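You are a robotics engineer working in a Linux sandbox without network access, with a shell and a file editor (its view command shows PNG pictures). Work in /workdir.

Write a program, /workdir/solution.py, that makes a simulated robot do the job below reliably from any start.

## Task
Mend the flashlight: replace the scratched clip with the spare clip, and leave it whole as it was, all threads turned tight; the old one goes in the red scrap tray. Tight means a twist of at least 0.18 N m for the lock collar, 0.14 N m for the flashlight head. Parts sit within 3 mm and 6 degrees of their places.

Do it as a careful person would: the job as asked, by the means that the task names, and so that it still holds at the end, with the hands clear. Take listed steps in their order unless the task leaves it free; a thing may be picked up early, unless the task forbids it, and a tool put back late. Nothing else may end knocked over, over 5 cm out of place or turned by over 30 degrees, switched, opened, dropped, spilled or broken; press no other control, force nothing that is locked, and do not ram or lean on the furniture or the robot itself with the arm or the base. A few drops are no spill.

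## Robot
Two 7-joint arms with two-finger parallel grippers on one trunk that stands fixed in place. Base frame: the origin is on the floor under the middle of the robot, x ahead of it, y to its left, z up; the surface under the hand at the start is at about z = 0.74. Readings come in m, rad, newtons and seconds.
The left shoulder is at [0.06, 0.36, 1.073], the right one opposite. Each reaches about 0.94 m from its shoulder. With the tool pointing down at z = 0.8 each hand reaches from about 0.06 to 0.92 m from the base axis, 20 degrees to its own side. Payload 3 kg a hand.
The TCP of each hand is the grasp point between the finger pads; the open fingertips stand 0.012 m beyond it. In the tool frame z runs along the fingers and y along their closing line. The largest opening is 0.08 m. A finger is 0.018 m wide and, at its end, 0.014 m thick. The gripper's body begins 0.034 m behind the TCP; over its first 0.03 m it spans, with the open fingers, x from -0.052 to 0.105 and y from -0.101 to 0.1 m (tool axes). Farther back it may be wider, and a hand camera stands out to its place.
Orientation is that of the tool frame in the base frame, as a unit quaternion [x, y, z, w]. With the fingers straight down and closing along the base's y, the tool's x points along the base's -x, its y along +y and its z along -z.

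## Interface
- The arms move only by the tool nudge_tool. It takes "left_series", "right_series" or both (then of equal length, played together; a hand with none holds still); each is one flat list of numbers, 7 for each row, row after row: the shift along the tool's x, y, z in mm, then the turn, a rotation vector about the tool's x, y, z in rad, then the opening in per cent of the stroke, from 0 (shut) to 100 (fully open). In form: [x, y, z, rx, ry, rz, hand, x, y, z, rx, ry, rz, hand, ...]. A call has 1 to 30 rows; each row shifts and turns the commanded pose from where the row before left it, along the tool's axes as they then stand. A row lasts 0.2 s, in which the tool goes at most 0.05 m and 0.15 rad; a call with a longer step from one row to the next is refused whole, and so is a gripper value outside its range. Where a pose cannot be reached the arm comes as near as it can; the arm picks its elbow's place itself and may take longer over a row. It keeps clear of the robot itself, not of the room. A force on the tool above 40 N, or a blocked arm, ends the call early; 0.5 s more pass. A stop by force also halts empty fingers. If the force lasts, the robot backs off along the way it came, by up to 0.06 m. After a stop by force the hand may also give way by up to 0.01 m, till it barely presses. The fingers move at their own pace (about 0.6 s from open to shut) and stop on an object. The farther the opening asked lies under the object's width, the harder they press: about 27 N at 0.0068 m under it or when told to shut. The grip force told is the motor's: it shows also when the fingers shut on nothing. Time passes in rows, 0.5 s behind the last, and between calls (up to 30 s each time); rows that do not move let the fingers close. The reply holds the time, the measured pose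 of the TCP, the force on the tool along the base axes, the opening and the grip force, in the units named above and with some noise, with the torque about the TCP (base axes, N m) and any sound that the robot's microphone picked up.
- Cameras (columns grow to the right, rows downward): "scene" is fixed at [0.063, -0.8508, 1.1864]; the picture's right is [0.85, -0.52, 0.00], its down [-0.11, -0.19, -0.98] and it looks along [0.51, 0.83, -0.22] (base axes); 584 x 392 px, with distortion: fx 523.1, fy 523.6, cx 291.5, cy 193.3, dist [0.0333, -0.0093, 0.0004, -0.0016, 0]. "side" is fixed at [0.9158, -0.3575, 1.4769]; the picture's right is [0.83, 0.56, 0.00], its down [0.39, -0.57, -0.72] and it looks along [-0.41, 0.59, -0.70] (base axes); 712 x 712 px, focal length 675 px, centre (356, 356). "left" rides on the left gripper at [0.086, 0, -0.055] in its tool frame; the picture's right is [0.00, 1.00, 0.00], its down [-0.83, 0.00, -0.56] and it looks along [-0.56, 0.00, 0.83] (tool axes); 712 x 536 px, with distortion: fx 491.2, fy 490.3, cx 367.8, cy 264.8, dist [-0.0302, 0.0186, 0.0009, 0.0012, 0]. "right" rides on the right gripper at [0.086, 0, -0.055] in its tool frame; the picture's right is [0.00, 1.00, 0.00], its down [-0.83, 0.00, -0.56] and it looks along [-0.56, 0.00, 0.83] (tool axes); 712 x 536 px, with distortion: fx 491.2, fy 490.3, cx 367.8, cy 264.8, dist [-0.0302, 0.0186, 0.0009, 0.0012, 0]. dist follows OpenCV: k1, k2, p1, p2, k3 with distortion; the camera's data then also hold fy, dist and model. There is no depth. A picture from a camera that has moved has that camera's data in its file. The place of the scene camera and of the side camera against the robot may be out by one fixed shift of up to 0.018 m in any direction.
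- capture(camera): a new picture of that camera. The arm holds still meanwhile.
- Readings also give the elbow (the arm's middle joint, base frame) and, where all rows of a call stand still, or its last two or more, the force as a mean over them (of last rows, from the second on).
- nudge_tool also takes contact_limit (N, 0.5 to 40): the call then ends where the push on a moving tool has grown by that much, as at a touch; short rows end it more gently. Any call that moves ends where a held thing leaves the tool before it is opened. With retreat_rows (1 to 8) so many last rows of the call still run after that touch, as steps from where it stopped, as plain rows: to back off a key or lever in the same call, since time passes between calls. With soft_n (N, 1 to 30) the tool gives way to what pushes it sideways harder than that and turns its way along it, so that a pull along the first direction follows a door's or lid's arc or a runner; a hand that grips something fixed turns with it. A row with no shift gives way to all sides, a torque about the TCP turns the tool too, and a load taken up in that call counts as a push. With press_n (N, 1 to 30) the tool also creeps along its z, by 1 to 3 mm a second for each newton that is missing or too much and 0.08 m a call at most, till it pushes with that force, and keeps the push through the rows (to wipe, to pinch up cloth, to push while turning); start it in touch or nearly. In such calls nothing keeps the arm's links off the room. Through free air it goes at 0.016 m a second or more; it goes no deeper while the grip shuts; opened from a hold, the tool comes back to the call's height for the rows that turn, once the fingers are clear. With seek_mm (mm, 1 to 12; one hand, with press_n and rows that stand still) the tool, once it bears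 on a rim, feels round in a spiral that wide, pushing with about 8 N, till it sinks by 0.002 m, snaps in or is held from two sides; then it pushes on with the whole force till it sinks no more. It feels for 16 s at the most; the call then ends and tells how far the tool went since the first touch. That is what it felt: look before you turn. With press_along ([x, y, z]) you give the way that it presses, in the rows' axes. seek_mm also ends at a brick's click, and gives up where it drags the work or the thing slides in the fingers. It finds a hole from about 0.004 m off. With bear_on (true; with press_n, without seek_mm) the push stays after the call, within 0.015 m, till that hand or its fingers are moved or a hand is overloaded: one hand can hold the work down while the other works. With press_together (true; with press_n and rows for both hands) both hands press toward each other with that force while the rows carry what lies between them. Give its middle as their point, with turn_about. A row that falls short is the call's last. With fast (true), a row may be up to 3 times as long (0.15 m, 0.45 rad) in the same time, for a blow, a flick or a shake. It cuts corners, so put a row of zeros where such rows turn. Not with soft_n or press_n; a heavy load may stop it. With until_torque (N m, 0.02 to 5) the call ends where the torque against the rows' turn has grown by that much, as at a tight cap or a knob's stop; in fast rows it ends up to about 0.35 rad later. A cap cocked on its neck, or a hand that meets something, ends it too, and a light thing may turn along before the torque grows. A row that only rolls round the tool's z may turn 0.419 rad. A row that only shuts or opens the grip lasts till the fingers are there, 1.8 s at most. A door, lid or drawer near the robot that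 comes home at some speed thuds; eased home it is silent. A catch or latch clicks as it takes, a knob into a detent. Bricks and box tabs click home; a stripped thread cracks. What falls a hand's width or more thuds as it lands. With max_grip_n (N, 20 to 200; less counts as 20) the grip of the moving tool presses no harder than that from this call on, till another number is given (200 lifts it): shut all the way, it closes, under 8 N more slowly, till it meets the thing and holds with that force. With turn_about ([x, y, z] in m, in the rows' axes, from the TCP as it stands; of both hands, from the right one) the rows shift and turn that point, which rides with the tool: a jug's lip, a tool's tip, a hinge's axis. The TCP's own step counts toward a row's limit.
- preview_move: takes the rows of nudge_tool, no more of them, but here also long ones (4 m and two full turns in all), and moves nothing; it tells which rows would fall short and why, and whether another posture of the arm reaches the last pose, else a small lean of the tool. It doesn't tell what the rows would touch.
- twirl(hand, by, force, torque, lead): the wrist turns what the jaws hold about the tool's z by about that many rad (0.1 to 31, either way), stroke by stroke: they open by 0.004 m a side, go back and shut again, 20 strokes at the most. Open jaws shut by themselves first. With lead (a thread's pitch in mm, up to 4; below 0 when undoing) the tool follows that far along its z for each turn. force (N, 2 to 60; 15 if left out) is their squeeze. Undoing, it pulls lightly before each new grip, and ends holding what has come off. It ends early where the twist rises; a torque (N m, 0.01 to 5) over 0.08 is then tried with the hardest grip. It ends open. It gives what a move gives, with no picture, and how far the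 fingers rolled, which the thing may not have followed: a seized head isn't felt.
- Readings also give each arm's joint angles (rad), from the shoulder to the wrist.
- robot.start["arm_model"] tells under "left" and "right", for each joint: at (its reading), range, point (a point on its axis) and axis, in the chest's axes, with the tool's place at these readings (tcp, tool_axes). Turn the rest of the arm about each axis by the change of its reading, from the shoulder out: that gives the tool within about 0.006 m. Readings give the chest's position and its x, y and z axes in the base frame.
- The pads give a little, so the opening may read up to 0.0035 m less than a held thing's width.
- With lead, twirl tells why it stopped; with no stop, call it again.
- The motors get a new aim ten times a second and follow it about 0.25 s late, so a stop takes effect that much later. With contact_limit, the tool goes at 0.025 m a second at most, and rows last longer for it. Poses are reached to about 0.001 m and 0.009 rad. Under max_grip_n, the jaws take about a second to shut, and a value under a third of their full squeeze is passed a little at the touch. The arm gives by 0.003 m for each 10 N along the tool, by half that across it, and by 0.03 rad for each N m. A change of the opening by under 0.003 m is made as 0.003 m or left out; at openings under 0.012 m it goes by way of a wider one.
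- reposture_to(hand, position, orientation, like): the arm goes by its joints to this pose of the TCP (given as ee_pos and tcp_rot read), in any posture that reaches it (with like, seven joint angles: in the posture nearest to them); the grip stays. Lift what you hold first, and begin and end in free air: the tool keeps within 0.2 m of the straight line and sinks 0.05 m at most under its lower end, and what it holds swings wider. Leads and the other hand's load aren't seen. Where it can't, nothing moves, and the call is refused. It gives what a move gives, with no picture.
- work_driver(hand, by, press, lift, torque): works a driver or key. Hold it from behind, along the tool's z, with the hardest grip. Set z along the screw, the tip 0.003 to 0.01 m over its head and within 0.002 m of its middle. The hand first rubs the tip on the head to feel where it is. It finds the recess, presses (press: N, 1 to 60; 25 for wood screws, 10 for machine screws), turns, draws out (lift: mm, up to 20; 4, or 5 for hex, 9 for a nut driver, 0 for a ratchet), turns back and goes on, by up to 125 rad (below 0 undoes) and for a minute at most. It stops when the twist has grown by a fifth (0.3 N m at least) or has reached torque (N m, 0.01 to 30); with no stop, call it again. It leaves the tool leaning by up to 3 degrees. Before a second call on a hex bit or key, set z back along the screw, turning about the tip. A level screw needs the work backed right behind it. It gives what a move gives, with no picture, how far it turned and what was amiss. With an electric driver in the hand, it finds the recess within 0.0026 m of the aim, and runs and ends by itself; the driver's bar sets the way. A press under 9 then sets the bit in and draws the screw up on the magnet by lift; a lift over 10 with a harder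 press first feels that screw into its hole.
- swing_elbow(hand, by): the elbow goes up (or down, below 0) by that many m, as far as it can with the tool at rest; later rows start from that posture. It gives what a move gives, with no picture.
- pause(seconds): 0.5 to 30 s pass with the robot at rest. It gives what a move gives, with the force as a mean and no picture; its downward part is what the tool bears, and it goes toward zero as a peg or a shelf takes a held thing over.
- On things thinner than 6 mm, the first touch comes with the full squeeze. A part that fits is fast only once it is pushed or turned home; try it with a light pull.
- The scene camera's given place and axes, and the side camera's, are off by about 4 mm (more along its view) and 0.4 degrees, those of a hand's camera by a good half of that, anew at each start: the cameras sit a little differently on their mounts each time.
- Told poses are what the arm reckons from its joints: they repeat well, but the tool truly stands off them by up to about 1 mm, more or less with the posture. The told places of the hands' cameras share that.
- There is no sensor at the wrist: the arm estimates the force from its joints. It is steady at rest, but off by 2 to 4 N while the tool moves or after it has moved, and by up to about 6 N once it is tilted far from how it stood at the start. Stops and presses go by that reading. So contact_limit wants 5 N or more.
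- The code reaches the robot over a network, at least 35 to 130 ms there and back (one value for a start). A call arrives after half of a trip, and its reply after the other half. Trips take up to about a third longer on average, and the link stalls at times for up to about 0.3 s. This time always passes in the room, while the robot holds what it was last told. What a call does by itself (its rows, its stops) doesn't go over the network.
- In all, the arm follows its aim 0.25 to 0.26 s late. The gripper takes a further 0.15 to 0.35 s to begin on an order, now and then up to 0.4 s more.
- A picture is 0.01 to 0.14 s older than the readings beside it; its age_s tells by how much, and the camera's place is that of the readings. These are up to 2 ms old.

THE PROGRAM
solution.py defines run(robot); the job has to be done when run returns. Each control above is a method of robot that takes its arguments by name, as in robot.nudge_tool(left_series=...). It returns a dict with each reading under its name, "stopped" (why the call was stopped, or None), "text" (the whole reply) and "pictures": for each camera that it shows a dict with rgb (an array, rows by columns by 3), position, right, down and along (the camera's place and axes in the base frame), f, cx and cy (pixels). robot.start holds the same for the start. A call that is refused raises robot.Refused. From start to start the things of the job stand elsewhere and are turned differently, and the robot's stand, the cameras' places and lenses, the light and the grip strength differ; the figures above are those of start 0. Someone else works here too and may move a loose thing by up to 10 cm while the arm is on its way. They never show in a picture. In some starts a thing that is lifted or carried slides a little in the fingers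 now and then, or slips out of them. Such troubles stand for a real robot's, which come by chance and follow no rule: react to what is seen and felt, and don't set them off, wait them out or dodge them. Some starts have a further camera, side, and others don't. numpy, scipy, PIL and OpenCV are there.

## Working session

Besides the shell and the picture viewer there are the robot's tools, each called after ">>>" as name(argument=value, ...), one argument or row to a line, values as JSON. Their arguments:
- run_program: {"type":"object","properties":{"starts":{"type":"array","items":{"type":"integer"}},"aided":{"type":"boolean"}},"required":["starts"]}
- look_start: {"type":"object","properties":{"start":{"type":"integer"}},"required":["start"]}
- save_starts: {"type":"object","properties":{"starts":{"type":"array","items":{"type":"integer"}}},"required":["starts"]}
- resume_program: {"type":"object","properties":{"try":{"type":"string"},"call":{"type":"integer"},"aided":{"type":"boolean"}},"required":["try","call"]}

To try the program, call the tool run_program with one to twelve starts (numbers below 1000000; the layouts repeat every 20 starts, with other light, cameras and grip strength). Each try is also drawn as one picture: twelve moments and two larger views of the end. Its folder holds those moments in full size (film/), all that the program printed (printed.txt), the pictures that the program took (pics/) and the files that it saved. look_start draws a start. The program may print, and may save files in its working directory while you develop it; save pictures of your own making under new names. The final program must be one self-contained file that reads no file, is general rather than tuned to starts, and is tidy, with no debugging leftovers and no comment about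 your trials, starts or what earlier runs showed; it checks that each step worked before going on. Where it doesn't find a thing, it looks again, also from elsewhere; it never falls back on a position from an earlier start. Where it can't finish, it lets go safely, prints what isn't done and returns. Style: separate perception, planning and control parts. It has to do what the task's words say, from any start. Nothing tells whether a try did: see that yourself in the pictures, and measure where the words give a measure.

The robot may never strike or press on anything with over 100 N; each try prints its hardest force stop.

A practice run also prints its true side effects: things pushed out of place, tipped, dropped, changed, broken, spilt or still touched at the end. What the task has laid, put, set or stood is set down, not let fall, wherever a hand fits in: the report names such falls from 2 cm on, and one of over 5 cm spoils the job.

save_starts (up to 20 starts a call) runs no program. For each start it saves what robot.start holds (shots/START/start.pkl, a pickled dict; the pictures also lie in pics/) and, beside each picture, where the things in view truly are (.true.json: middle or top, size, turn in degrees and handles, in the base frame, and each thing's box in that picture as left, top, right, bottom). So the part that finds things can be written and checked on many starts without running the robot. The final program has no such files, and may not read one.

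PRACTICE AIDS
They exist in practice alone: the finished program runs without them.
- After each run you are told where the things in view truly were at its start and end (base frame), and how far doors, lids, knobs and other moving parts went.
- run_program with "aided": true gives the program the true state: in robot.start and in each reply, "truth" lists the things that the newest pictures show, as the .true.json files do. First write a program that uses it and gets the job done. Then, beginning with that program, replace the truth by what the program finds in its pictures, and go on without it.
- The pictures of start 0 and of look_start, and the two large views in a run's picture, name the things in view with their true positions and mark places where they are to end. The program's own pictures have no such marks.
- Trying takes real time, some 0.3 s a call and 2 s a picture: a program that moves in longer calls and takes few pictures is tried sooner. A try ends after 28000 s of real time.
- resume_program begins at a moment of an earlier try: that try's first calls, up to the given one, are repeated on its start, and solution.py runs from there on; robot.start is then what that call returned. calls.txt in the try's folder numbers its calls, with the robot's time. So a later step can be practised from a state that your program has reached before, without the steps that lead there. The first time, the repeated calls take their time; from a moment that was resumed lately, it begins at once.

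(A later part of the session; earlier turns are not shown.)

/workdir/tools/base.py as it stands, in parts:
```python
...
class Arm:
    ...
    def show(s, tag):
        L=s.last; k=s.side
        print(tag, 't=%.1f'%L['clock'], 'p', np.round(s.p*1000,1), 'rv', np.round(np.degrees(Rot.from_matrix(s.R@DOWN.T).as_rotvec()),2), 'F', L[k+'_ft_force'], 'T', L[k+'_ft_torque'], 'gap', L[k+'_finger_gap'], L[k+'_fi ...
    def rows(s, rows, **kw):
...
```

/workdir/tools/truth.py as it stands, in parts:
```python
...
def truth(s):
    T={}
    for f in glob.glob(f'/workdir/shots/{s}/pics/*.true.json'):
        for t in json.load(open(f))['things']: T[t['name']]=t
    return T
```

```bash
cd /workdir; cat > tools/mont.py <<'E'
import sys,cv2,pickle,numpy as np
def load(f):
    if f.endswith('.pkl'):
        d=pickle.load(open(f,'rb')); return list(d['pictures'].values())[0]['rgb'][:,:,::-1].copy()
    return cv2.imread(f)
def mont(ims,out,cols=3,labels=None):
    h=max(i.shape[0] for i in ims);w=max(i.shape[1] for i in ims)
    rows=-(-len(ims)//cols); M=np.zeros((rows*h,cols*w,3),np.uint8)
    for k,i in enumerate(ims):
        i=i.copy()
        if labels: cv2.putText(i,str(labels[k]),(3,16),0,0.5,(0,255,255),1)
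        M[k//cols*h:k//cols*h+i.shape[0],k%cols*w:k%cols*w+i.shape[1]]=i
    cv2.imwrite(out,M)
if __name__=='__main__':
    out,cols,*fs=sys.argv[1:]
    mont([load(f) for f in fs],out,int(cols),[f.split('/')[-1] for f in fs])
E
python3 tools/mont.py view/m.png 3 runs/003_start0/{top1,top2,top3,top4,side1,peg1}.pkl; cat runs/003_start0/calls.txt | cut -c1-150; ls runs/003_start0/pics
```

```text
1 2.8 s nudge_tool
2 4.0 s nudge_tool
3 4.1 s capture
4 5.1 s nudge_tool
5 5.1 s capture
6 7.1 s nudge_tool
7 7.2 s capture
8 9.2 s nudge_tool
9 9.3 s capture
10 12.7 s nudge_tool
11 14.6 s nudge_tool
12 14.7 s capture
13 16.5 s nudge_tool
14 18.3 s nudge_tool
15 19.6 s nudge_tool
16 19.7 s capture
17 21.3 s nudge_tool
000_left.json
000_left.png
000_right.json
000_right.png
000_scene.json
000_scene.png
000_side.json
000_side.png
003_left.json
003_left.png
006_left.json
006_left.png
008_left.json
008_left.png
010_left.json
010_left.png
014_left.json
014_left.png
019_left.json
019_left.png
```

View /workdir/view/m.png

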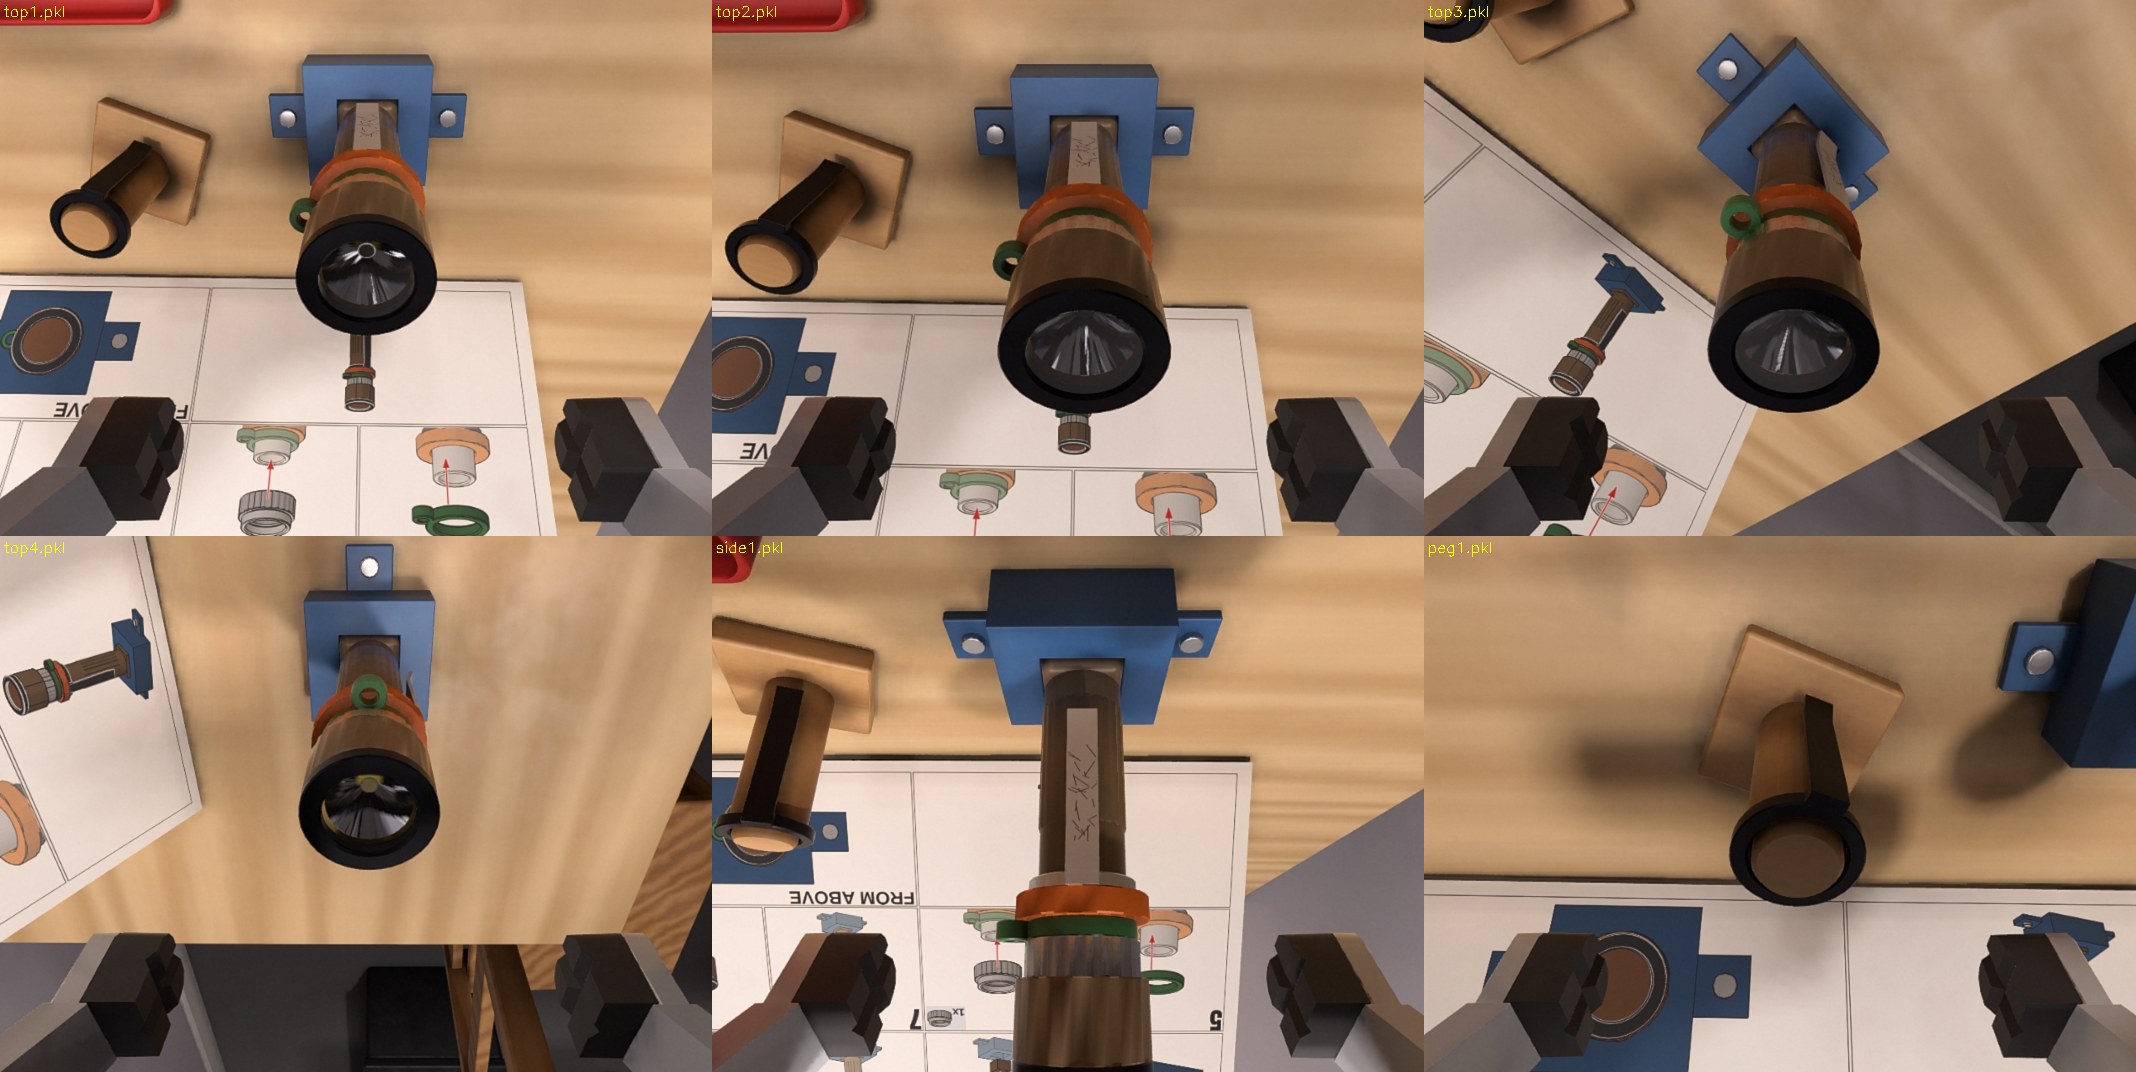

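```bash
cd /workdir; cat > tools/base.py <<'E'
import numpy as np, cv2, pickle
from scipy.spatial.transform import Rotation as Rot
DOWN = np.diag([-1.0, 1.0, -1.0])
def down(yaw=0.0, pitch=0.0):
    return Rot.from_euler('z', yaw).as_matrix() @ Rot.from_euler('y', -pitch).as_matrix() @ DOWN
class Arm:
    def __init__(s, robot, side):
        s.r, s.side, s.last = robot, side, robot.start
        if side+'_ee_pos' not in s.last: s.last=robot.pause(seconds=0.5)
        s.open = 100.0 if s.last[side+'_finger_gap']>0.078 else 0.0
        s.sync()
    def sync(s): s.cp, s.cR = s.p, s.R
    @property
    def p(s): return np.array(s.last[s.side+'_ee_pos'])
    @property
    def R(s): return Rot.from_quat(s.last[s.side+'_tcp_rot']).as_matrix()
    @property
    def gap(s): return s.last[s.side+'_finger_gap']
    def show(s, tag):
        L=s.last; k=s.side
        extra=[l for l in L['text'].split('\n') if not l.startswith(('left_','right_','clock','chest','left joints','right joints','truth'))]
        print(tag, 't=%.1f'%L['clock'], 'p', np.round(s.p*1000,1), 'err',np.round((s.p-s.cp)*1000,1), 'rv', np.round(np.degrees(Rot.from_matrix(s.R@DOWN.T).as_rotvec()),1), 'F', L[k+'_ft_force'], 'T', L[k+'_ft_torque'], 'gap', L[k+'_finger_gap'], L[k+'_finger_force'], 'stop', L['stopped'], extra or '')
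    def rows(s, rows, **kw):
        s.last = s.r.nudge_tool(**{s.side+'_series': [float(v) for r in rows for v in r]}, **kw)
        for r in rows:
            s.cp = s.cp + s.cR@np.array(r[:3])/1000; s.cR = s.cR@Rot.from_rotvec(r[3:6]).as_matrix()
        if s.last['stopped'] or 'press_n' in kw or 'soft_n' in kw: s.sync()
        return s.last
    def go(s, p, R=None, step=0.03, turn=0.12, hold=0, **kw):
        p0, R0 = s.cp, s.cR
        R = R0 if R is None else R
        rv = Rot.from_matrix(R0.T@R).as_rotvec()
        n = max(1, int(np.ceil(max(np.linalg.norm(p-p0)/step, np.linalg.norm(rv)/turn))))
        rows=[]
        for i in range(n):
            Ri = R0@Rot.from_rotvec(rv*i/n).as_matrix()
            rows.append([*(Ri.T@(np.array(p)-p0)/n*1000), *(rv/n), s.open])
        rows += [[0]*6+[s.open]]*hold
        for i in range(0,len(rows),30):
            s.rows(rows[i:i+30], **kw)
            if s.last['stopped']: break
        return s.last
    def grip(s, pct, **kw):
        s.open=pct
        return s.rows([[0]*6+[pct]], **kw)
    def snap(s, name, cam=None):
        r = s.r.capture(camera=cam or s.side)
        pickle.dump({**s.last, **r}, open(name+'.pkl','wb'))
        s.truth={t['name']:t for t in r.get('truth',[])}
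        return r
    def tell(s,*names):
        for n,t in s.truth.items():
            if any(k in n for k in names): print('     ',n,t.get('centre'),'yaw',t['yaw'],'tilt',t.get('tilt'),t.get('foot_top_z'), {k:v for k,v in t.items() if k not in('name','centre','yaw','tilt','foot_top_z','size','box')} or '')
E
cat > tools/e1.py <<'E'
def run(robot):
    T={t['name']:t for t in robot.start['truth']}
    a=Arm(robot,'left')
    f=np.array(T['flashlight head']['centre'])
    a.go([f[0],f[1],0.96],down()); a.show('b')
    a.go([f[0],f[1],0.96],down()); a.show('b')
    a.go([f[0],f[1],0.96],down(),hold=3); a.show('b')
    a.go([f[0],f[1],0.890],down(),step=0.02); a.show('b')
    a.grip(0); a.show('grip'); a.snap('g1'); a.tell('head','collar')
    for k in range(6):
        a.last=robot.twirl(hand='left',by=-3.0,force=25,torque=0.6,lead=-2.0); a.show('twirl')
        a.snap('tw%d'%k); a.tell('head','collar','lanyard','barrel')
E
cat tools/base.py tools/e1.py > solution.py
```

```text
(no output)
```

>>> run_program(
  starts=[0],
  aided=true,
)

```text
start 0: the program ran to its end; ended at 178 s after 18 calls; force stops 0; side effects: light head is still touched; picture: runs/004_start0/film.png
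truly, at the start (base frame, m): flashlight barrel middle [0.705, 0.17, 0.809], turned -90.0 degrees; spare clip middle [0.731, 0.042, 0.79], turned -112.0 degrees; grip ring middle [0.705, 0.17, 0.853], turned -90.0 degrees; lanyard ring middle [0.705, 0.165, 0.86], turned -90.0 degrees; lamp module middle [0.705, 0.17, 0.879], turned -90.0 degrees; lock collar middle [0.705, 0.17, 0.871], turned -90.0 degrees; flashlight head middle [0.705, 0.17, 0.887], turned -90.0 degrees; scratched clip middle [0.703, 0.17, 0.819], turned -90.0 degrees; red scrap tray top [0.61, 0.02, 0.744], turned -90.0 degrees; scrap tray middle [0.61, 0.02, 0.752], turned -90.0 degrees; clip peg middle [0.733, 0.041, 0.781], turned -112.0 degrees; plinth middle [0.83, -0.225, 0.754], turned -97.0 degrees
truly, at the end (base frame, m): flashlight barrel middle [0.705, 0.17, 0.813], turned -89.0 degrees; spare clip middle [0.731, 0.042, 0.79], turned -112.0 degrees; grip ring middle [0.706, 0.171, 0.857], turned -89.0 degrees; lanyard ring middle [0.706, 0.166, 0.864], turned -89.0 degrees; lamp module middle [0.705, 0.172, 0.885], turned 7.0 degrees; lock collar middle [0.705, 0.171, 0.878], turned 8.0 degrees; flashlight head middle [0.705, 0.171, 0.894], turned 9.0 degrees; scratched clip middle [0.704, 0.171, 0.824], turned -89.0 degrees; red scrap tray top [0.61, 0.02, 0.744], turned -90.0 degrees; clip peg middle [0.733, 0.041, 0.781], turned -112.0 degrees; scrap tray middle [0.61, 0.02, 0.752], turned -90.0 degrees; leaflet middle [0.911, 0.063, 0.873], turned -91.0 degrees; plinth middle [0.83, -0.225, 0.754], turned -97.0 degrees
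] T [0.04, -0.02, -0.07] gap 0.061 0.0 stop None ['fingers rolled: -3.002', 'strokes: 2']
      flashlight barrel [0.705, 0.17, 0.809] yaw -89.0 tilt 0 [0.746, 0.872] 
      lanyard ring [0.705, 0.165, 0.86] yaw -89.0 tilt 0 [0.857, 0.863] 
      lock collar [0.705, 0.17, 0.872] yaw -107.0 tilt 0 [0.864, 0.881] 
      flashlight head [0.705, 0.17, 0.888] yaw -106.0 tilt 0 [0.875, 0.902] 
twirl t=78.6 p [704.  171.  891.8] err [-1.   1.   1.8] rv [-0.5  0.3 96.3] F [-0.2, -0.3, 0.3] T [-0.04, -0.09, -0.19] gap 0.0607 0.0 stop None ['fingers rolled: -3.002', 'strokes: 3']
      flashlight barrel [0.705, 0.17, 0.809] yaw -89.0 tilt 0 [0.746, 0.872] 
      lanyard ring [0.705, 0.164, 0.86] yaw -89.0 tilt 0 [0.857, 0.863] 
      lock collar [0.705, 0.17, 0.873] yaw 64.0 tilt 0 [0.864, 0.881] 
      flashlight head [0.705, 0.17, 0.889] yaw 65.0 tilt 0 [0.875, 0.902] 
twirl t=105.3 p [706.  170.3 892.3] err [1.  0.3 2.3] rv [ -0.4   1.5 133.5] F [-1.0, -0.3, 0.5] T [-0.06, -0.13, -0.13] gap 0.0396 27.2 stop the arm has no room for the strokes ['fingers rolled: -0.052', 'strokes: 3', 'stopped: the arm has no room for the strokes']
      flashlight barrel [0.706, 0.17, 0.809] yaw -89.0 tilt 1 [0.746, 0.872] 
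      lanyard ring [0.707, 0.164, 0.86] yaw -90.0 tilt 1 [0.857, 0.863] 
      lock collar [0.706, 0.17, 0.873] yaw 101.0 tilt 1 [0.864, 0.882] 
      flashlight head [0.707, 0.17, 0.889] yaw 102.0 tilt 1 [0.875, 0.903] 
twirl t=157.9 p [705.7 170.6 893.2] err [0.7 0.6 3.2] rv [-0.9  0.1  5.3] F [0.4, -0.5, 0.9] T [-0.03, 0.03, -0.08] gap 0.0796 0.0 stop None ['fingers rolled: -3.002', 'strokes: 4']
      flashlight barrel [0.705, 0.17, 0.809] yaw -89.0 tilt 0 [0.746, 0.872] 
      lanyard ring [0.706, 0.165, 0.86] yaw -88.0 tilt 0 [0.857, 0.863] 
      lock collar [0.705, 0.17, 0.873] yaw -164.0 tilt 0 [0.865, 0.882] 
      flashlight head [0.705, 0.17, 0.889] yaw -163.0 tilt 0 [0.876, 0.903] 
twirl t=177.7 p [705.6 171.8 897.4] err [0.6 1.8 7.4] rv [-1.2  0.  57.1] F [0.1, -0.5, -2.2] T [0.11, -0.07, -0.18] gap 0.0406 27.3 stop it has come off its thread and is still held ['fingers rolled: -3.002', 'strokes: 3', 'stopped: it has come off its thread and is still held']
      flashlight barrel [0.705, 0.17, 0.813] yaw -89.0 tilt 1 [0.75, 0.877] 
      lanyard ring [0.706, 0.166, 0.864] yaw -89.0 tilt 1 [0.861, 0.868] 
      lock collar [0.705, 0.171, 0.878] yaw 8.0 tilt 1 [0.869, 0.887] 
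      flashlight head [0.705, 0.171, 0.894] yaw 9.0 tilt 1 [0.88, 0.908]
```

```bash
cd /workdir; head -c 2500 runs/004_start0/printed.txt; python3 tools/mont.py view/m.png 2 runs/004_start0/{g1,tw5}.pkl
```

```text
b t=3.0 p [704.7 168.7 960.2] err [-0.3 -1.3  0.2] rv [0.1 0.1 0. ] F [-0.7, -0.5, 1.0] T [0.04, -0.11, -0.08] gap 0.08 0.0 stop None 
b t=3.8 p [704.3 169.2 959.3] err [-0.7 -0.8 -0.7] rv [0. 0. 0.] F [-0.6, -0.8, 0.1] T [-0.02, -0.09, 0.01] gap 0.08 0.2 stop None 
b t=5.1 p [704.3 169.2 959.4] err [-0.7 -0.8 -0.6] rv [0. 0. 0.] F [-0.6, -0.7, 0.1] T [-0.04, -0.08, 0.0] gap 0.08 0.1 stop None 
b t=6.5 p [704.5 170.  889.3] err [-0.5  0.  -0.7] rv [0. 0. 0.] F [0.9, -1.3, 0.2] T [0.15, 0.13, -0.07] gap 0.08 0.1 stop None 
grip t=8.4 p [704.4 170.  889.2] err [-0.6  0.  -0.8] rv [0. 0. 0.] F [0.7, -1.2, 0.2] T [0.12, 0.12, -0.06] gap 0.0408 26.8 stop None 
      lock collar [0.705, 0.17, 0.871] yaw -90.0 tilt 0 [0.863, 0.88] 
      flashlight head [0.705, 0.17, 0.887] yaw -90.0 tilt 0 [0.874, 0.901] 
twirl t=30.2 p [704.3 169.4 890. ] err [-0.7 -0.6 -0. ] rv [-0.2 -0.1 52.1] F [-0.5, -0.8, 0.3] T [0.04, -0.15, -0.08] gap 0.0619 0.0 stop None ['fingers rolled: -3.002', 'strokes: 3']
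      flashlight barrel [0.705, 0.17, 0.809] yaw -89.0 tilt 0 [0.746, 0.872] 
      lanyard ring [0.705, 0.165, 0.86] yaw -89.0 tilt 0 [0.857, 0.863] 
      lock collar [0.705, 0.17, 0.872] yaw 81.0 tilt 0 [0.863, 0.88] 
      flashlight head [0.705, 0.17, 0.888] yaw 82.0 tilt 0 [0.874, 0.901] 
twirl t=49.1 p [704.6 170.6 890.8] err [-0.4  0.6  0.8] rv [-1.000e-01 -1.000e-01  1.042e+02] F [0.3, -1.2, -0.6] T [0.04, -0.02, -0.07] gap 0.061 0.0 stop None ['fingers rolled: -3.002', 'strokes: 2']
      flashlight barrel [0.705, 0.17, 0.809] yaw -89.0 tilt 0 [0.746, 0.872] 
      lanyard ring [0.705, 0.165, 0.86] yaw -89.0 tilt 0 [0.857, 0.863] 
      lock collar [0.705, 0.17, 0.872] yaw -107.0 tilt 0 [0.864, 0.881] 
      flashlight head [0.705, 0.17, 0.888] yaw -106.0 tilt 0 [0.875, 0.902] 
twirl t=78.6 p [704.  171.  891.8] err [-1.   1.   1.8] rv [-0.5  0.3 96.3] F [-0.2, -0.3, 0.3] T [-0.04, -0.09, -0.19] gap 0.0607 0.0 stop None ['fingers rolled: -3.002', 'strokes: 3']
      flashlight barrel [0.705, 0.17, 0.809] yaw -89.0 tilt 0 [0.746, 0.872] 
      lanyard ring [0.705, 0.164, 0.86] yaw -89.0 tilt 0 [0.857, 0.863] 
      lock collar [0.705, 0.17, 0.873] yaw 64.0 tilt 0 [0.864, 0.881] 
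      flashlight head [0.705, 0.17, 0.889] yaw 65.0 tilt 0 [0.875, 0.902] 
twirl t=105.3 p [706.  170.3 892.3] err [1.  0.3 2.3] rv [ -0.4   1.5 133.5] F [-1.0, -0.3, 0.5] T [-0.06, -0.13, -0.13] gap 0.0396 27.2 stop the arm has no room for the strokes ['fingers rolled: -0.052', 'strokes: 3', 'st
```

View /workdir/view/m.png

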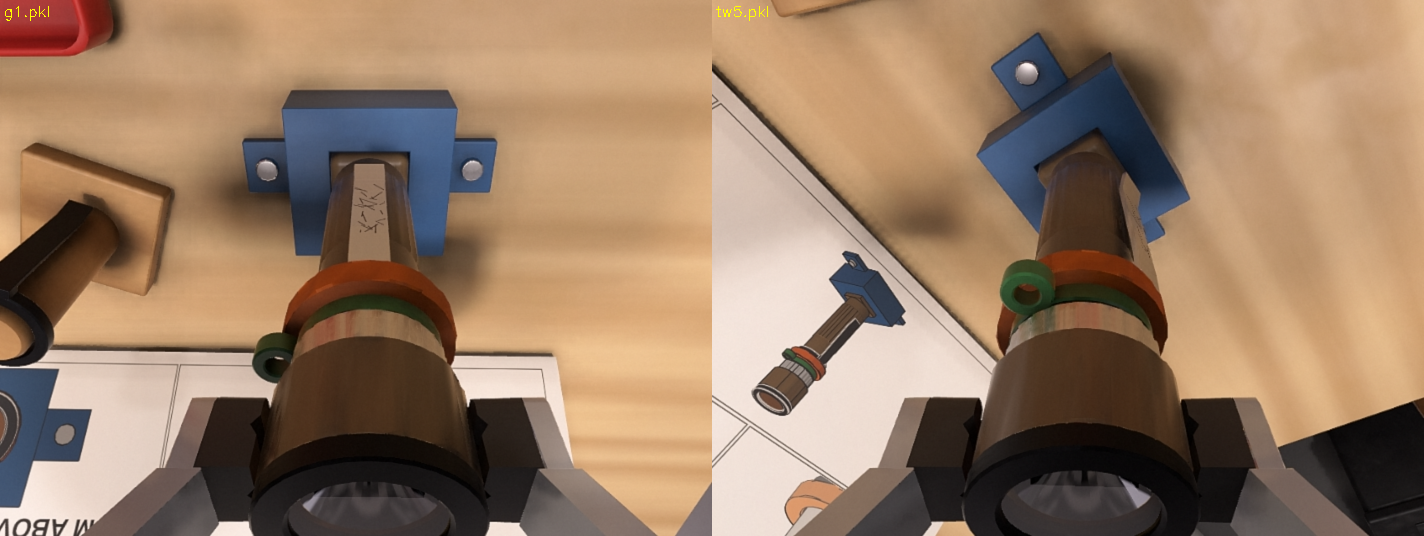

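```bash
cd /workdir; cat > tools/e1.py <<'E'
def run(robot):
    T={t['name']:t for t in robot.start['truth']}
    f=np.array(T['flashlight head']['centre'])
    side='left' if f[1]>0 else 'right'
    a=Arm(robot,side)
    y0=-1.0
    a.go([f[0],f[1],0.95],down(y0))
    a.go([f[0],f[1],0.890],down(y0),step=0.02)
    a.grip(0)
    out=[a.last[side+'_ft_torque'][2]]
    for k in range(14):
        a.rows([[0,0,0,0,0,-0.025,0]]); out.append(a.last[side+'_ft_torque'][2])
    print(out)
    a.rows([[0,0,0,0,0,-0.3,0]]*4); a.show('turned')
    a.snap('tw'); a.tell('head','collar','barrel')
E
cat tools/base.py tools/e1.py > solution.py
```

```text
(no output)
```

>>> run_program(
  starts=[0,1,2,4,5,6,20,40],
  aided=true,
)

```text
start 0: the program ran to its end; ended at 18 s after 19 calls; force stops 0; side effects: light head is still touched; picture: runs/005_start0/film.png
truly, at the start (base frame, m): flashlight barrel middle [0.705, 0.17, 0.809], turned -90.0 degrees; spare clip middle [0.731, 0.042, 0.79], turned -112.0 degrees; grip ring middle [0.705, 0.17, 0.853], turned -90.0 degrees; lanyard ring middle [0.705, 0.165, 0.86], turned -90.0 degrees; lamp module middle [0.705, 0.17, 0.879], turned -90.0 degrees; lock collar middle [0.705, 0.17, 0.871], turned -90.0 degrees; flashlight head middle [0.705, 0.17, 0.887], turned -90.0 degrees; scratched clip middle [0.703, 0.17, 0.819], turned -90.0 degrees; red scrap tray top [0.61, 0.02, 0.744], turned -90.0 degrees; scrap tray middle [0.61, 0.02, 0.752], turned -90.0 degrees; clip peg middle [0.733, 0.041, 0.781], turned -112.0 degrees; plinth middle [0.83, -0.225, 0.754], turned -97.0 degrees
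truly, at the end (base frame, m): flashlight barrel middle [0.705, 0.17, 0.809], turned -89.0 degrees; spare clip middle [0.731, 0.042, 0.79], turned -112.0 degrees; grip ring middle [0.705, 0.17, 0.853], turned -89.0 degrees; lanyard ring middle [0.705, 0.165, 0.86], turned -89.0 degrees; lamp module middle [0.705, 0.17, 0.879], turned -1.0 degrees; lock collar middle [0.705, 0.17, 0.872], turned -1.0 degrees; flashlight head middle [0.705, 0.17, 0.888], turned -1.0 degrees; scratched clip middle [0.703, 0.17, 0.819], turned -89.0 degrees; red scrap tray top [0.61, 0.02, 0.744], turned -90.0 degrees; clip peg middle [0.733, 0.041, 0.781], turned -112.0 degrees; scrap tray middle [0.61, 0.02, 0.752], turned -90.0 degrees; leaflet middle [0.911, 0.063, 0.873], turned -91.0 degrees; plinth middle [0.83, -0.225, 0.754], turned -97.0 degrees
[-0.18, -0.25, -0.32, -0.14, -0.16, -0.12, -0.19, -0.14, -0.05, -0.1, -0.13, -0.12, -0.14, 0.09, 0.07]
turned t=18.3 p [704.7 170.1 889.6] err [-0.3  0.1 -0.4] rv [-0.1 -0.1 31.7] F [-0.1, -1.4, 0.4] T [0.1, 0.06, 0.02] gap 0.0394 27.6 stop None 
      flashlight barrel [0.705, 0.17, 0.809] yaw -89.0 tilt 0 [0.746, 0.872] 
      lock collar [0.705, 0.17, 0.872] yaw -1.0 tilt 0 [0.863, 0.88] 
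      flashlight head [0.705, 0.17, 0.888] yaw -1.0 tilt 0 [0.874, 0.901]

start 1: the program ran to its end; ended at 17 s after 19 calls; force stops 0; side effects: light head is still touched; picture: runs/005_start1/film.png
truly, at the start (base frame, m): flashlight barrel middle [0.755, 0.07, 0.809], turned -90.0 degrees; spare clip middle [0.774, -0.141, 0.79], turned -107.0 degrees; grip ring middle [0.755, 0.07, 0.853], turned -90.0 degrees; lanyard ring middle [0.755, 0.065, 0.86], turned -90.0 degrees; lamp module middle [0.755, 0.07, 0.879], turned -90.0 degrees; lock collar middle [0.755, 0.07, 0.871], turned -90.0 degrees; flashlight head middle [0.755, 0.07, 0.887], turned -90.0 degrees; scratched clip middle [0.753, 0.07, 0.819], turned -90.0 degrees; red scrap tray top [0.682, -0.031, 0.744], turned 169.0 degrees; clip peg middle [0.776, -0.141, 0.781], turned -107.0 degrees; scrap tray middle [0.682, -0.031, 0.752], turned 169.0 degrees; short ruler middle [0.857, -0.485, 0.826], turned -90.0 degrees; plinth middle [0.88, -0.325, 0.754], turned -97.0 degrees; plinth middle [0.865, -0.395, 0.754], turned -86.0 degrees
truly, at the end (base frame, m): flashlight barrel middle [0.755, 0.07, 0.809], turned -89.0 degrees; spare clip middle [0.774, -0.141, 0.79], turned -107.0 degrees; grip ring middle [0.755, 0.07, 0.853], turned -89.0 degrees; lanyard ring middle [0.755, 0.065, 0.86], turned -89.0 degrees; lamp module middle [0.755, 0.07, 0.879], turned -2.0 degrees; lock collar middle [0.755, 0.07, 0.872], turned -2.0 degrees; flashlight head middle [0.755, 0.07, 0.888], turned -2.0 degrees; scratched clip middle [0.753, 0.07, 0.819], turned -89.0 degrees; red scrap tray top [0.682, -0.031, 0.744], turned 169.0 degrees; scrap tray middle [0.682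, -0.031, 0.752], turned 169.0 degrees; leaflet middle [0.984, -0.014, 0.873], turned -97.0 degrees; clip peg middle [0.776, -0.141, 0.781], turned -107.0 degrees; short ruler middle [0.857, -0.485, 0.826], turned -90.0 degrees; plinth middle [0.88, -0.325, 0.754], turned -97.0 degrees; plinth middle [0.865, -0.395, 0.754], turned -86.0 degrees
[0.21, 0.22, 0.05, 0.01, -0.02, 0.13, 0.0, 0.07, 0.03, -0.05, -0.01, -0.14, 0.04, 0.05, 0.16]
turned t=17.3 p [755.   69.9 890.1] err [ 0.  -0.1  0.1] rv [-0.1 -0.1 31.8] F [-0.2, 1.9, -0.7] T [-0.13, 0.09, 0.04] gap 0.039 43.9 stop None 
      flashlight barrel [0.755, 0.07, 0.809] yaw -89.0 tilt 0 [0.746, 0.872] 
      lock collar [0.755, 0.07, 0.872] yaw -2.0 tilt 0 [0.863, 0.88] 
      flashlight head [0.755, 0.07, 0.888] yaw -2.0 tilt 0 [0.874, 0.901]

start 2: the program ran to its end; ended at 20 s after 19 calls; force stops 0; side effects: light head is still touched; picture: runs/005_start2/film.png
truly, at the start (base frame, m): flashlight barrel middle [0.755, 0.17, 0.809], turned -90.0 degrees; spare clip middle [0.803, 0.076, 0.79], turned -104.0 degrees; grip ring middle [0.755, 0.17, 0.853], turned -90.0 degrees; lanyard ring middle [0.755, 0.165, 0.86], turned -90.0 degrees; lamp module middle [0.755, 0.17, 0.879], turned -90.0 degrees; lock collar middle [0.755, 0.17, 0.871], turned -90.0 degrees; flashlight head middle [0.755, 0.17, 0.887], turned -90.0 degrees; scratched clip middle [0.753, 0.17, 0.819], turned -90.0 degrees; red scrap tray top [0.66, 0.02, 0.744], turned -90.0 degrees; scrap tray middle [0.66, 0.02, 0.752], turned -90.0 degrees
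truly, at the end (base frame, m): flashlight barrel middle [0.755, 0.17, 0.809], turned -89.0 degrees; spare clip middle [0.803, 0.076, 0.79], turned -104.0 degrees; grip ring middle [0.755, 0.17, 0.853], turned -89.0 degrees; lanyard ring middle [0.755, 0.165, 0.86], turned -89.0 degrees; lamp module middle [0.755, 0.17, 0.879], turned -2.0 degrees; lock collar middle [0.755, 0.17, 0.872], turned -2.0 degrees; flashlight head middle [0.755, 0.17, 0.888], turned -2.0 degrees; scratched clip middle [0.753, 0.17, 0.819], turned -89.0 degrees; red scrap tray top [0.66, 0.02, 0.744], turned -90.0 degrees; clip peg middle [0.805, 0.075, 0.781], turned -104.0 degrees; scrap tray middle [0.66, 0.02, 0.752], turned -90.0 degrees; leaflet middle [1.043, 0.168, 0.873], turned -109.0 degrees; plinth middle [0.88, -0.225, 0.754], turned -97.0 degrees
[0.05, 0.09, 0.02, -0.01, -0.01, -0.03, -0.06, -0.04, -0.02, -0.06, -0.12, -0.17, -0.12, -0.17, -0.07]
turned t=19.9 p [755.2 170.1 890.1] err [0.2 0.1 0.1] rv [ 0.   0.  31.6] F [-1.0, 0.9, -1.8] T [-0.12, -0.08, -0.23] gap 0.0392 30.5 stop None 
      flashlight barrel [0.755, 0.17, 0.809] yaw -89.0 tilt 0 [0.746, 0.872] 
      lock collar [0.755, 0.17, 0.872] yaw -2.0 tilt 0 [0.863, 0.88] 
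      flashlight head [0.755, 0.17, 0.888] yaw -2.0 tilt 0 [0.874, 0.901]

start 4: the program ran to its end; ended at 19 s after 19 calls; force stops 0; side effects: light head is still touched; picture: runs/005_start4/film.png
truly, at the start (base frame, m): flashlight barrel middle [0.755, -0.03, 0.809], turned -90.0 degrees; spare clip middle [0.819, -0.199, 0.79], turned -83.0 degrees; grip ring middle [0.755, -0.03, 0.853], turned -90.0 degrees; lanyard ring middle [0.755, -0.035, 0.86], turned -90.0 degrees; lamp module middle [0.755, -0.03, 0.879], turned -90.0 degrees; lock collar middle [0.755, -0.03, 0.871], turned -90.0 degrees; flashlight head middle [0.755, -0.03, 0.887], turned -90.0 degrees; scratched clip middle [0.753, -0.03, 0.819], turned -90.0 degrees; red scrap tray top [0.655, -0.017, 0.744], turned -20.0 degrees
truly, at the end (base frame, m): flashlight barrel middle [0.755, -0.03, 0.809], turned -89.0 degrees; spare clip middle [0.819, -0.199, 0.79], turned -83.0 degrees; grip ring middle [0.755, -0.03, 0.853], turned -89.0 degrees; lanyard ring middle [0.755, -0.035, 0.86], turned -89.0 degrees; lamp module middle [0.755, -0.03, 0.879], turned -2.0 degrees; lock collar middle [0.755, -0.03, 0.872], turned -2.0 degrees; flashlight head middle [0.755, -0.03, 0.888], turned -2.0 degrees; scratched clip middle [0.753, -0.03, 0.819], turned -89.0 degrees; red scrap tray top [0.655, -0.017, 0.744], turned -20.0 degrees; scrap tray middle [0.655, -0.017, 0.752], turned -20.0 degrees; clip peg middle [0.82, -0.199, 0.781], turned -83.0 degrees; leaflet middle [1.008, -0.039, 0.873], turned -85.0 degrees; plinth middle [0.88, -0.425, 0.754], turned -97.0 degrees
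[0.16, -0.06, -0.08, -0.15, -0.05, -0.12, 0.1, 0.15, -0.02, -0.03, -0.07, 0.03, -0.03, 0.04, 0.09]
turned t=19.1 p [754.3 -30.8 890.1] err [-0.7 -0.8  0.1] rv [-0.1 -0.1 31.6] F [-0.5, -1.5, 3.2] T [0.23, -0.15, -0.09] gap 0.039 39.1 stop None 
      flashlight barrel [0.755, -0.03, 0.809] yaw -89.0 tilt 0 [0.746, 0.872] 
      lock collar [0.755, -0.03, 0.872] yaw -2.0 tilt 0 [0.863, 0.88] 
      flashlight head [0.755, -0.03, 0.888] yaw -2.0 tilt 0 [0.874, 0.901]

start 5: the program ran to its end; ended at 18 s after 19 calls; force stops 0; side effects: light head is still touched; picture: runs/005_start5/film.png
truly, at the start (base frame, m): flashlight barrel middle [0.755, 0.02, 0.809], turned -90.0 degrees; spare clip middle [0.805, -0.084, 0.79], turned -65.0 degrees; grip ring middle [0.755, 0.02, 0.853], turned -90.0 degrees; lanyard ring middle [0.755, 0.015, 0.86], turned -90.0 degrees; lamp module middle [0.755, 0.02, 0.879], turned -90.0 degrees; lock collar middle [0.755, 0.02, 0.871], turned -90.0 degrees; flashlight head middle [0.755, 0.02, 0.887], turned -90.0 degrees; scratched clip middle [0.753, 0.02, 0.819], turned -90.0 degrees; red scrap tray top [0.677, -0.073, 0.744], turned 78.0 degrees; scrap tray middle [0.677, -0.073, 0.752], turned 78.0 degrees
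truly, at the end (base frame, m): flashlight barrel middle [0.755, 0.02, 0.809], turned -89.0 degrees; spare clip middle [0.805, -0.084, 0.79], turned -65.0 degrees; grip ring middle [0.755, 0.02, 0.853], turned -89.0 degrees; lanyard ring middle [0.755, 0.015, 0.86], turned -89.0 degrees; lamp module middle [0.755, 0.02, 0.879], turned -2.0 degrees; lock collar middle [0.755, 0.02, 0.872], turned -2.0 degrees; flashlight head middle [0.755, 0.02, 0.888], turned -2.0 degrees; scratched clip middle [0.753, 0.02, 0.819], turned -89.0 degrees; red scrap tray top [0.677, -0.073, 0.744], turned 78.0 degrees; clip peg middle [0.807, -0.083, 0.781], turned -65.0 degrees; scrap tray middle [0.677, -0.073, 0.752], turned 78.0 degrees; leaflet middle [1.076, -0.049, 0.873], turned -86.0 degrees; plinth middle [0.88, -0.375, 0.754], turned -97.0 degrees
[0.15, -0.02, -0.05, -0.09, 0.0, 0.04, 0.06, 0.1, 0.04, 0.09, -0.02, -0.03, -0.04, -0.04, 0.03]
turned t=18.1 p [754.4  20.5 891. ] err [-0.6  0.5  1. ] rv [-0.2  0.  31.4] F [-0.5, 0.3, -0.7] T [0.06, 0.07, 0.05] gap 0.0394 32.5 stop None 
      flashlight barrel [0.755, 0.02, 0.809] yaw -89.0 tilt 0 [0.746, 0.872] 
      lock collar [0.755, 0.02, 0.872] yaw -2.0 tilt 0 [0.863, 0.88] 
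      flashlight head [0.755, 0.02, 0.888] yaw -2.0 tilt 0 [0.874, 0.901]

start 6: the program ran to its end; ended at 18 s after 19 calls; force stops 0; side effects: light head is still touched; picture: runs/005_start6/film.png
truly, at the start (base frame, m): flashlight barrel middle [0.605, 0.02, 0.809], turned -90.0 degrees; spare clip middle [0.548, -0.113, 0.79], turned -67.0 degrees; grip ring middle [0.605, 0.02, 0.853], turned -90.0 degrees; lanyard ring middle [0.605, 0.015, 0.86], turned -90.0 degrees; lamp module middle [0.605, 0.02, 0.879], turned -90.0 degrees; lock collar middle [0.605, 0.02, 0.871], turned -90.0 degrees; flashlight head middle [0.605, 0.02, 0.887], turned -90.0 degrees; scratched clip middle [0.603, 0.02, 0.819], turned -90.0 degrees; red scrap tray top [0.691, -0.005, 0.744], turned 100.0 degrees; clip peg middle [0.55, -0.112, 0.781], turned -67.0 degrees; scrap tray middle [0.691, -0.005, 0.752], turned 100.0 degrees
truly, at the end (base frame, m): flashlight barrel middle [0.605, 0.02, 0.809], turned -89.0 degrees; spare clip middle [0.548, -0.113, 0.79], turned -67.0 degrees; grip ring middle [0.605, 0.02, 0.853], turned -89.0 degrees; lanyard ring middle [0.605, 0.015, 0.86], turned -89.0 degrees; lamp module middle [0.605, 0.021, 0.879], turned -2.0 degrees; lock collar middle [0.605, 0.02, 0.872], turned -2.0 degrees; flashlight head middle [0.605, 0.021, 0.888], turned -2.0 degrees; scratched clip middle [0.603, 0.02, 0.819], turned -89.0 degrees; red scrap tray top [0.691, -0.005, 0.744], turned 100.0 degrees; scrap tray middle [0.691, -0.005, 0.752], turned 100.0 degrees; clip peg middle [0.55, -0.112, 0.781], turned -67.0 degrees; leaflet middle [0.862, -0.027, 0.873], turned -89.0 degrees; plinth middle [0.73, -0.375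, 0.754], turned -97.0 degrees
[0.0, -0.04, -0.09, -0.04, -0.07, 0.01, 0.03, 0.07, -0.01, 0.0, -0.03, -0.05, -0.02, 0.08, 0.11]
turned t=18.2 p [604.7  20.2 889.6] err [-0.3  0.2 -0.4] rv [-0.1  0.2 31.7] F [0.6, -0.2, -0.8] T [-0.29, 0.25, -0.07] gap 0.0391 32.2 stop None 
      flashlight barrel [0.605, 0.02, 0.809] yaw -89.0 tilt 0 [0.746, 0.872] 
      lock collar [0.605, 0.02, 0.872] yaw -2.0 tilt 0 [0.863, 0.88] 
      flashlight head [0.605, 0.021, 0.888] yaw -2.0 tilt 0 [0.874, 0.901]

start 20: the program ran to its end; ended at 20 s after 19 calls; force stops 0; side effects: light head is still touched; picture: runs/005_start20/film.png
truly, at the start (base frame, m): flashlight barrel middle [0.705, 0.17, 0.809], turned -90.0 degrees; spare clip middle [0.731, 0.042, 0.79], turned -112.0 degrees; grip ring middle [0.705, 0.17, 0.853], turned -90.0 degrees; lanyard ring middle [0.705, 0.165, 0.86], turned -90.0 degrees; lamp module middle [0.705, 0.17, 0.879], turned -90.0 degrees; lock collar middle [0.705, 0.17, 0.871], turned -90.0 degrees; flashlight head middle [0.705, 0.17, 0.887], turned -90.0 degrees; scratched clip middle [0.703, 0.17, 0.819], turned -90.0 degrees; red scrap tray top [0.61, 0.02, 0.744], turned -90.0 degrees; scrap tray middle [0.61, 0.02, 0.752], turned -90.0 degrees
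truly, at the end (base frame, m): flashlight barrel middle [0.705, 0.17, 0.809], turned -89.0 degrees; spare clip middle [0.731, 0.042, 0.79], turned -112.0 degrees; grip ring middle [0.705, 0.17, 0.853], turned -89.0 degrees; lanyard ring middle [0.705, 0.165, 0.86], turned -89.0 degrees; lamp module middle [0.705, 0.17, 0.879], turned -2.0 degrees; lock collar middle [0.705, 0.17, 0.872], turned -2.0 degrees; flashlight head middle [0.705, 0.17, 0.888], turned -2.0 degrees; scratched clip middle [0.703, 0.17, 0.819], turned -89.0 degrees; red scrap tray top [0.61, 0.02, 0.744], turned -90.0 degrees; clip peg middle [0.733, 0.041, 0.781], turned -112.0 degrees; scrap tray middle [0.61, 0.02, 0.752], turned -90.0 degrees; leaflet middle [0.911, 0.063, 0.873], turned -91.0 degrees; plinth middle [0.83, -0.225, 0.754], turned -97.0 degrees
[0.06, -0.05, -0.2, -0.08, -0.17, -0.02, -0.02, -0.19, -0.19, -0.22, -0.03, 0.0, 0.11, -0.13, -0.29]
turned t=20.4 p [705.1 170.1 890. ] err [ 0.1  0.1 -0. ] rv [ 0.   0.1 31.7] F [-1.0, 0.5, -1.2] T [-0.12, 0.0, 0.06] gap 0.0392 30.0 stop None 
      flashlight barrel [0.705, 0.17, 0.809] yaw -89.0 tilt 0 [0.746, 0.872] 
      lock collar [0.705, 0.17, 0.872] yaw -2.0 tilt 0 [0.863, 0.88] 
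      flashlight head [0.705, 0.17, 0.888] yaw -2.0 tilt 0 [0.874, 0.901]

start 40: the program ran to its end; ended at 18 s after 19 calls; force stops 0; side effects: light head is still touched; picture: runs/005_start40/film.png
truly, at the start (base frame, m): flashlight barrel middle [0.705, 0.17, 0.809], turned -90.0 degrees; spare clip middle [0.731, 0.042, 0.79], turned -112.0 degrees; grip ring middle [0.705, 0.17, 0.853], turned -90.0 degrees; lanyard ring middle [0.705, 0.165, 0.86], turned -90.0 degrees; lamp module middle [0.705, 0.17, 0.879], turned -90.0 degrees; lock collar middle [0.705, 0.17, 0.871], turned -90.0 degrees; flashlight head middle [0.705, 0.17, 0.887], turned -90.0 degrees; scratched clip middle [0.703, 0.17, 0.819], turned -90.0 degrees; red scrap tray top [0.61, 0.02, 0.744], turned -90.0 degrees; scrap tray middle [0.61, 0.02, 0.752], turned -90.0 degrees
truly, at the end (base frame, m): flashlight barrel middle [0.705, 0.17, 0.809], turned -89.0 degrees; spare clip middle [0.731, 0.042, 0.79], turned -112.0 degrees; grip ring middle [0.705, 0.17, 0.853], turned -89.0 degrees; lanyard ring middle [0.705, 0.165, 0.86], turned -89.0 degrees; lamp module middle [0.705, 0.17, 0.879], turned -2.0 degrees; lock collar middle [0.705, 0.17, 0.872], turned -2.0 degrees; flashlight head middle [0.705, 0.17, 0.888], turned -2.0 degrees; scratched clip middle [0.703, 0.17, 0.819], turned -89.0 degrees; red scrap tray top [0.61, 0.02, 0.744], turned -90.0 degrees; clip peg middle [0.733, 0.041, 0.781], turned -112.0 degrees; scrap tray middle [0.61, 0.02, 0.752], turned -90.0 degrees; leaflet middle [0.911, 0.063, 0.873], turned -91.0 degrees; plinth middle [0.83, -0.225, 0.754], turned -97.0 degrees
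[0.08, 0.0, -0.05, -0.01, 0.0, 0.07, 0.12, 0.08, -0.01, -0.05, 0.0, -0.01, 0.04, 0.09, -0.01]
turned t=17.6 p [704.9 170.  890.3] err [-0.1  0.   0.3] rv [-0.2  0.  31.5] F [-0.2, -2.7, 0.5] T [0.05, -0.44, -0.06] gap 0.0392 40.8 stop None 
      flashlight barrel [0.705, 0.17, 0.809] yaw -89.0 tilt 0 [0.746, 0.872] 
      lock collar [0.705, 0.17, 0.872] yaw -2.0 tilt 0 [0.863, 0.88] 
      flashlight head [0.705, 0.17, 0.888] yaw -2.0 tilt 0 [0.874, 0.901]
```

```bash
cd /workdir; cat > tools/e1.py <<'E'
def run(robot):
    T={t['name']:t for t in robot.start['truth']}
    f=np.array(T['flashlight head']['centre'])
    side='left' if f[1]>0 else 'right'
    a=Arm(robot,side)
    y0=-np.pi/2
    z=0.890
    a.go([f[0],f[1],0.95],down(y0))
    a.go([f[0],f[1],z],down(y0),step=0.02)
    for k in range(20):
        a.grip(0)
        a.rows([[0,0,-0.5/8,0,0,-np.pi/8,0]]*8); a.show('turned %d'%k)
        a.rows([[0,0,-3,0,0,0,0]]*2); a.show('   lift')
        a.snap('tw'); a.tell('collar','barrel')
        if a.truth['flashlight barrel']['centre'][2]<0.811: break
        a.rows([[0,0,3,0,0,0,0]]*2)
        a.grip(65)
        a.rows([[0,0,0,0,0,np.pi/8,65]]*8)
    a.go(a.cp+[0,0,0.03],down(0)); a.snap('off1'); a.tell('collar','head','lamp')
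    a.go([f[0]-0.02,f[1]+0.12,0.93]); a.go([f[0]-0.02,f[1]+0.12,0.78])
    a.go([f[0]-0.02,f[1]+0.12,0.755],contact_limit=6); a.show('down')
    a.grip(100); a.go(a.cp+[0,0,0.05]); a.snap('parked'); a.tell('collar','head','lamp')
    a.go(a.cp+[0,0,0.12]); a.go([f[0],f[1],0.93]); a.go([f[0],f[1],0.90]); a.snap('open0')
    a.go([f[0],f[1],0.90],down(np.pi/2)); a.snap('open90')
E
cat tools/base.py tools/e1.py > solution.py
```

```text
(no output)
```

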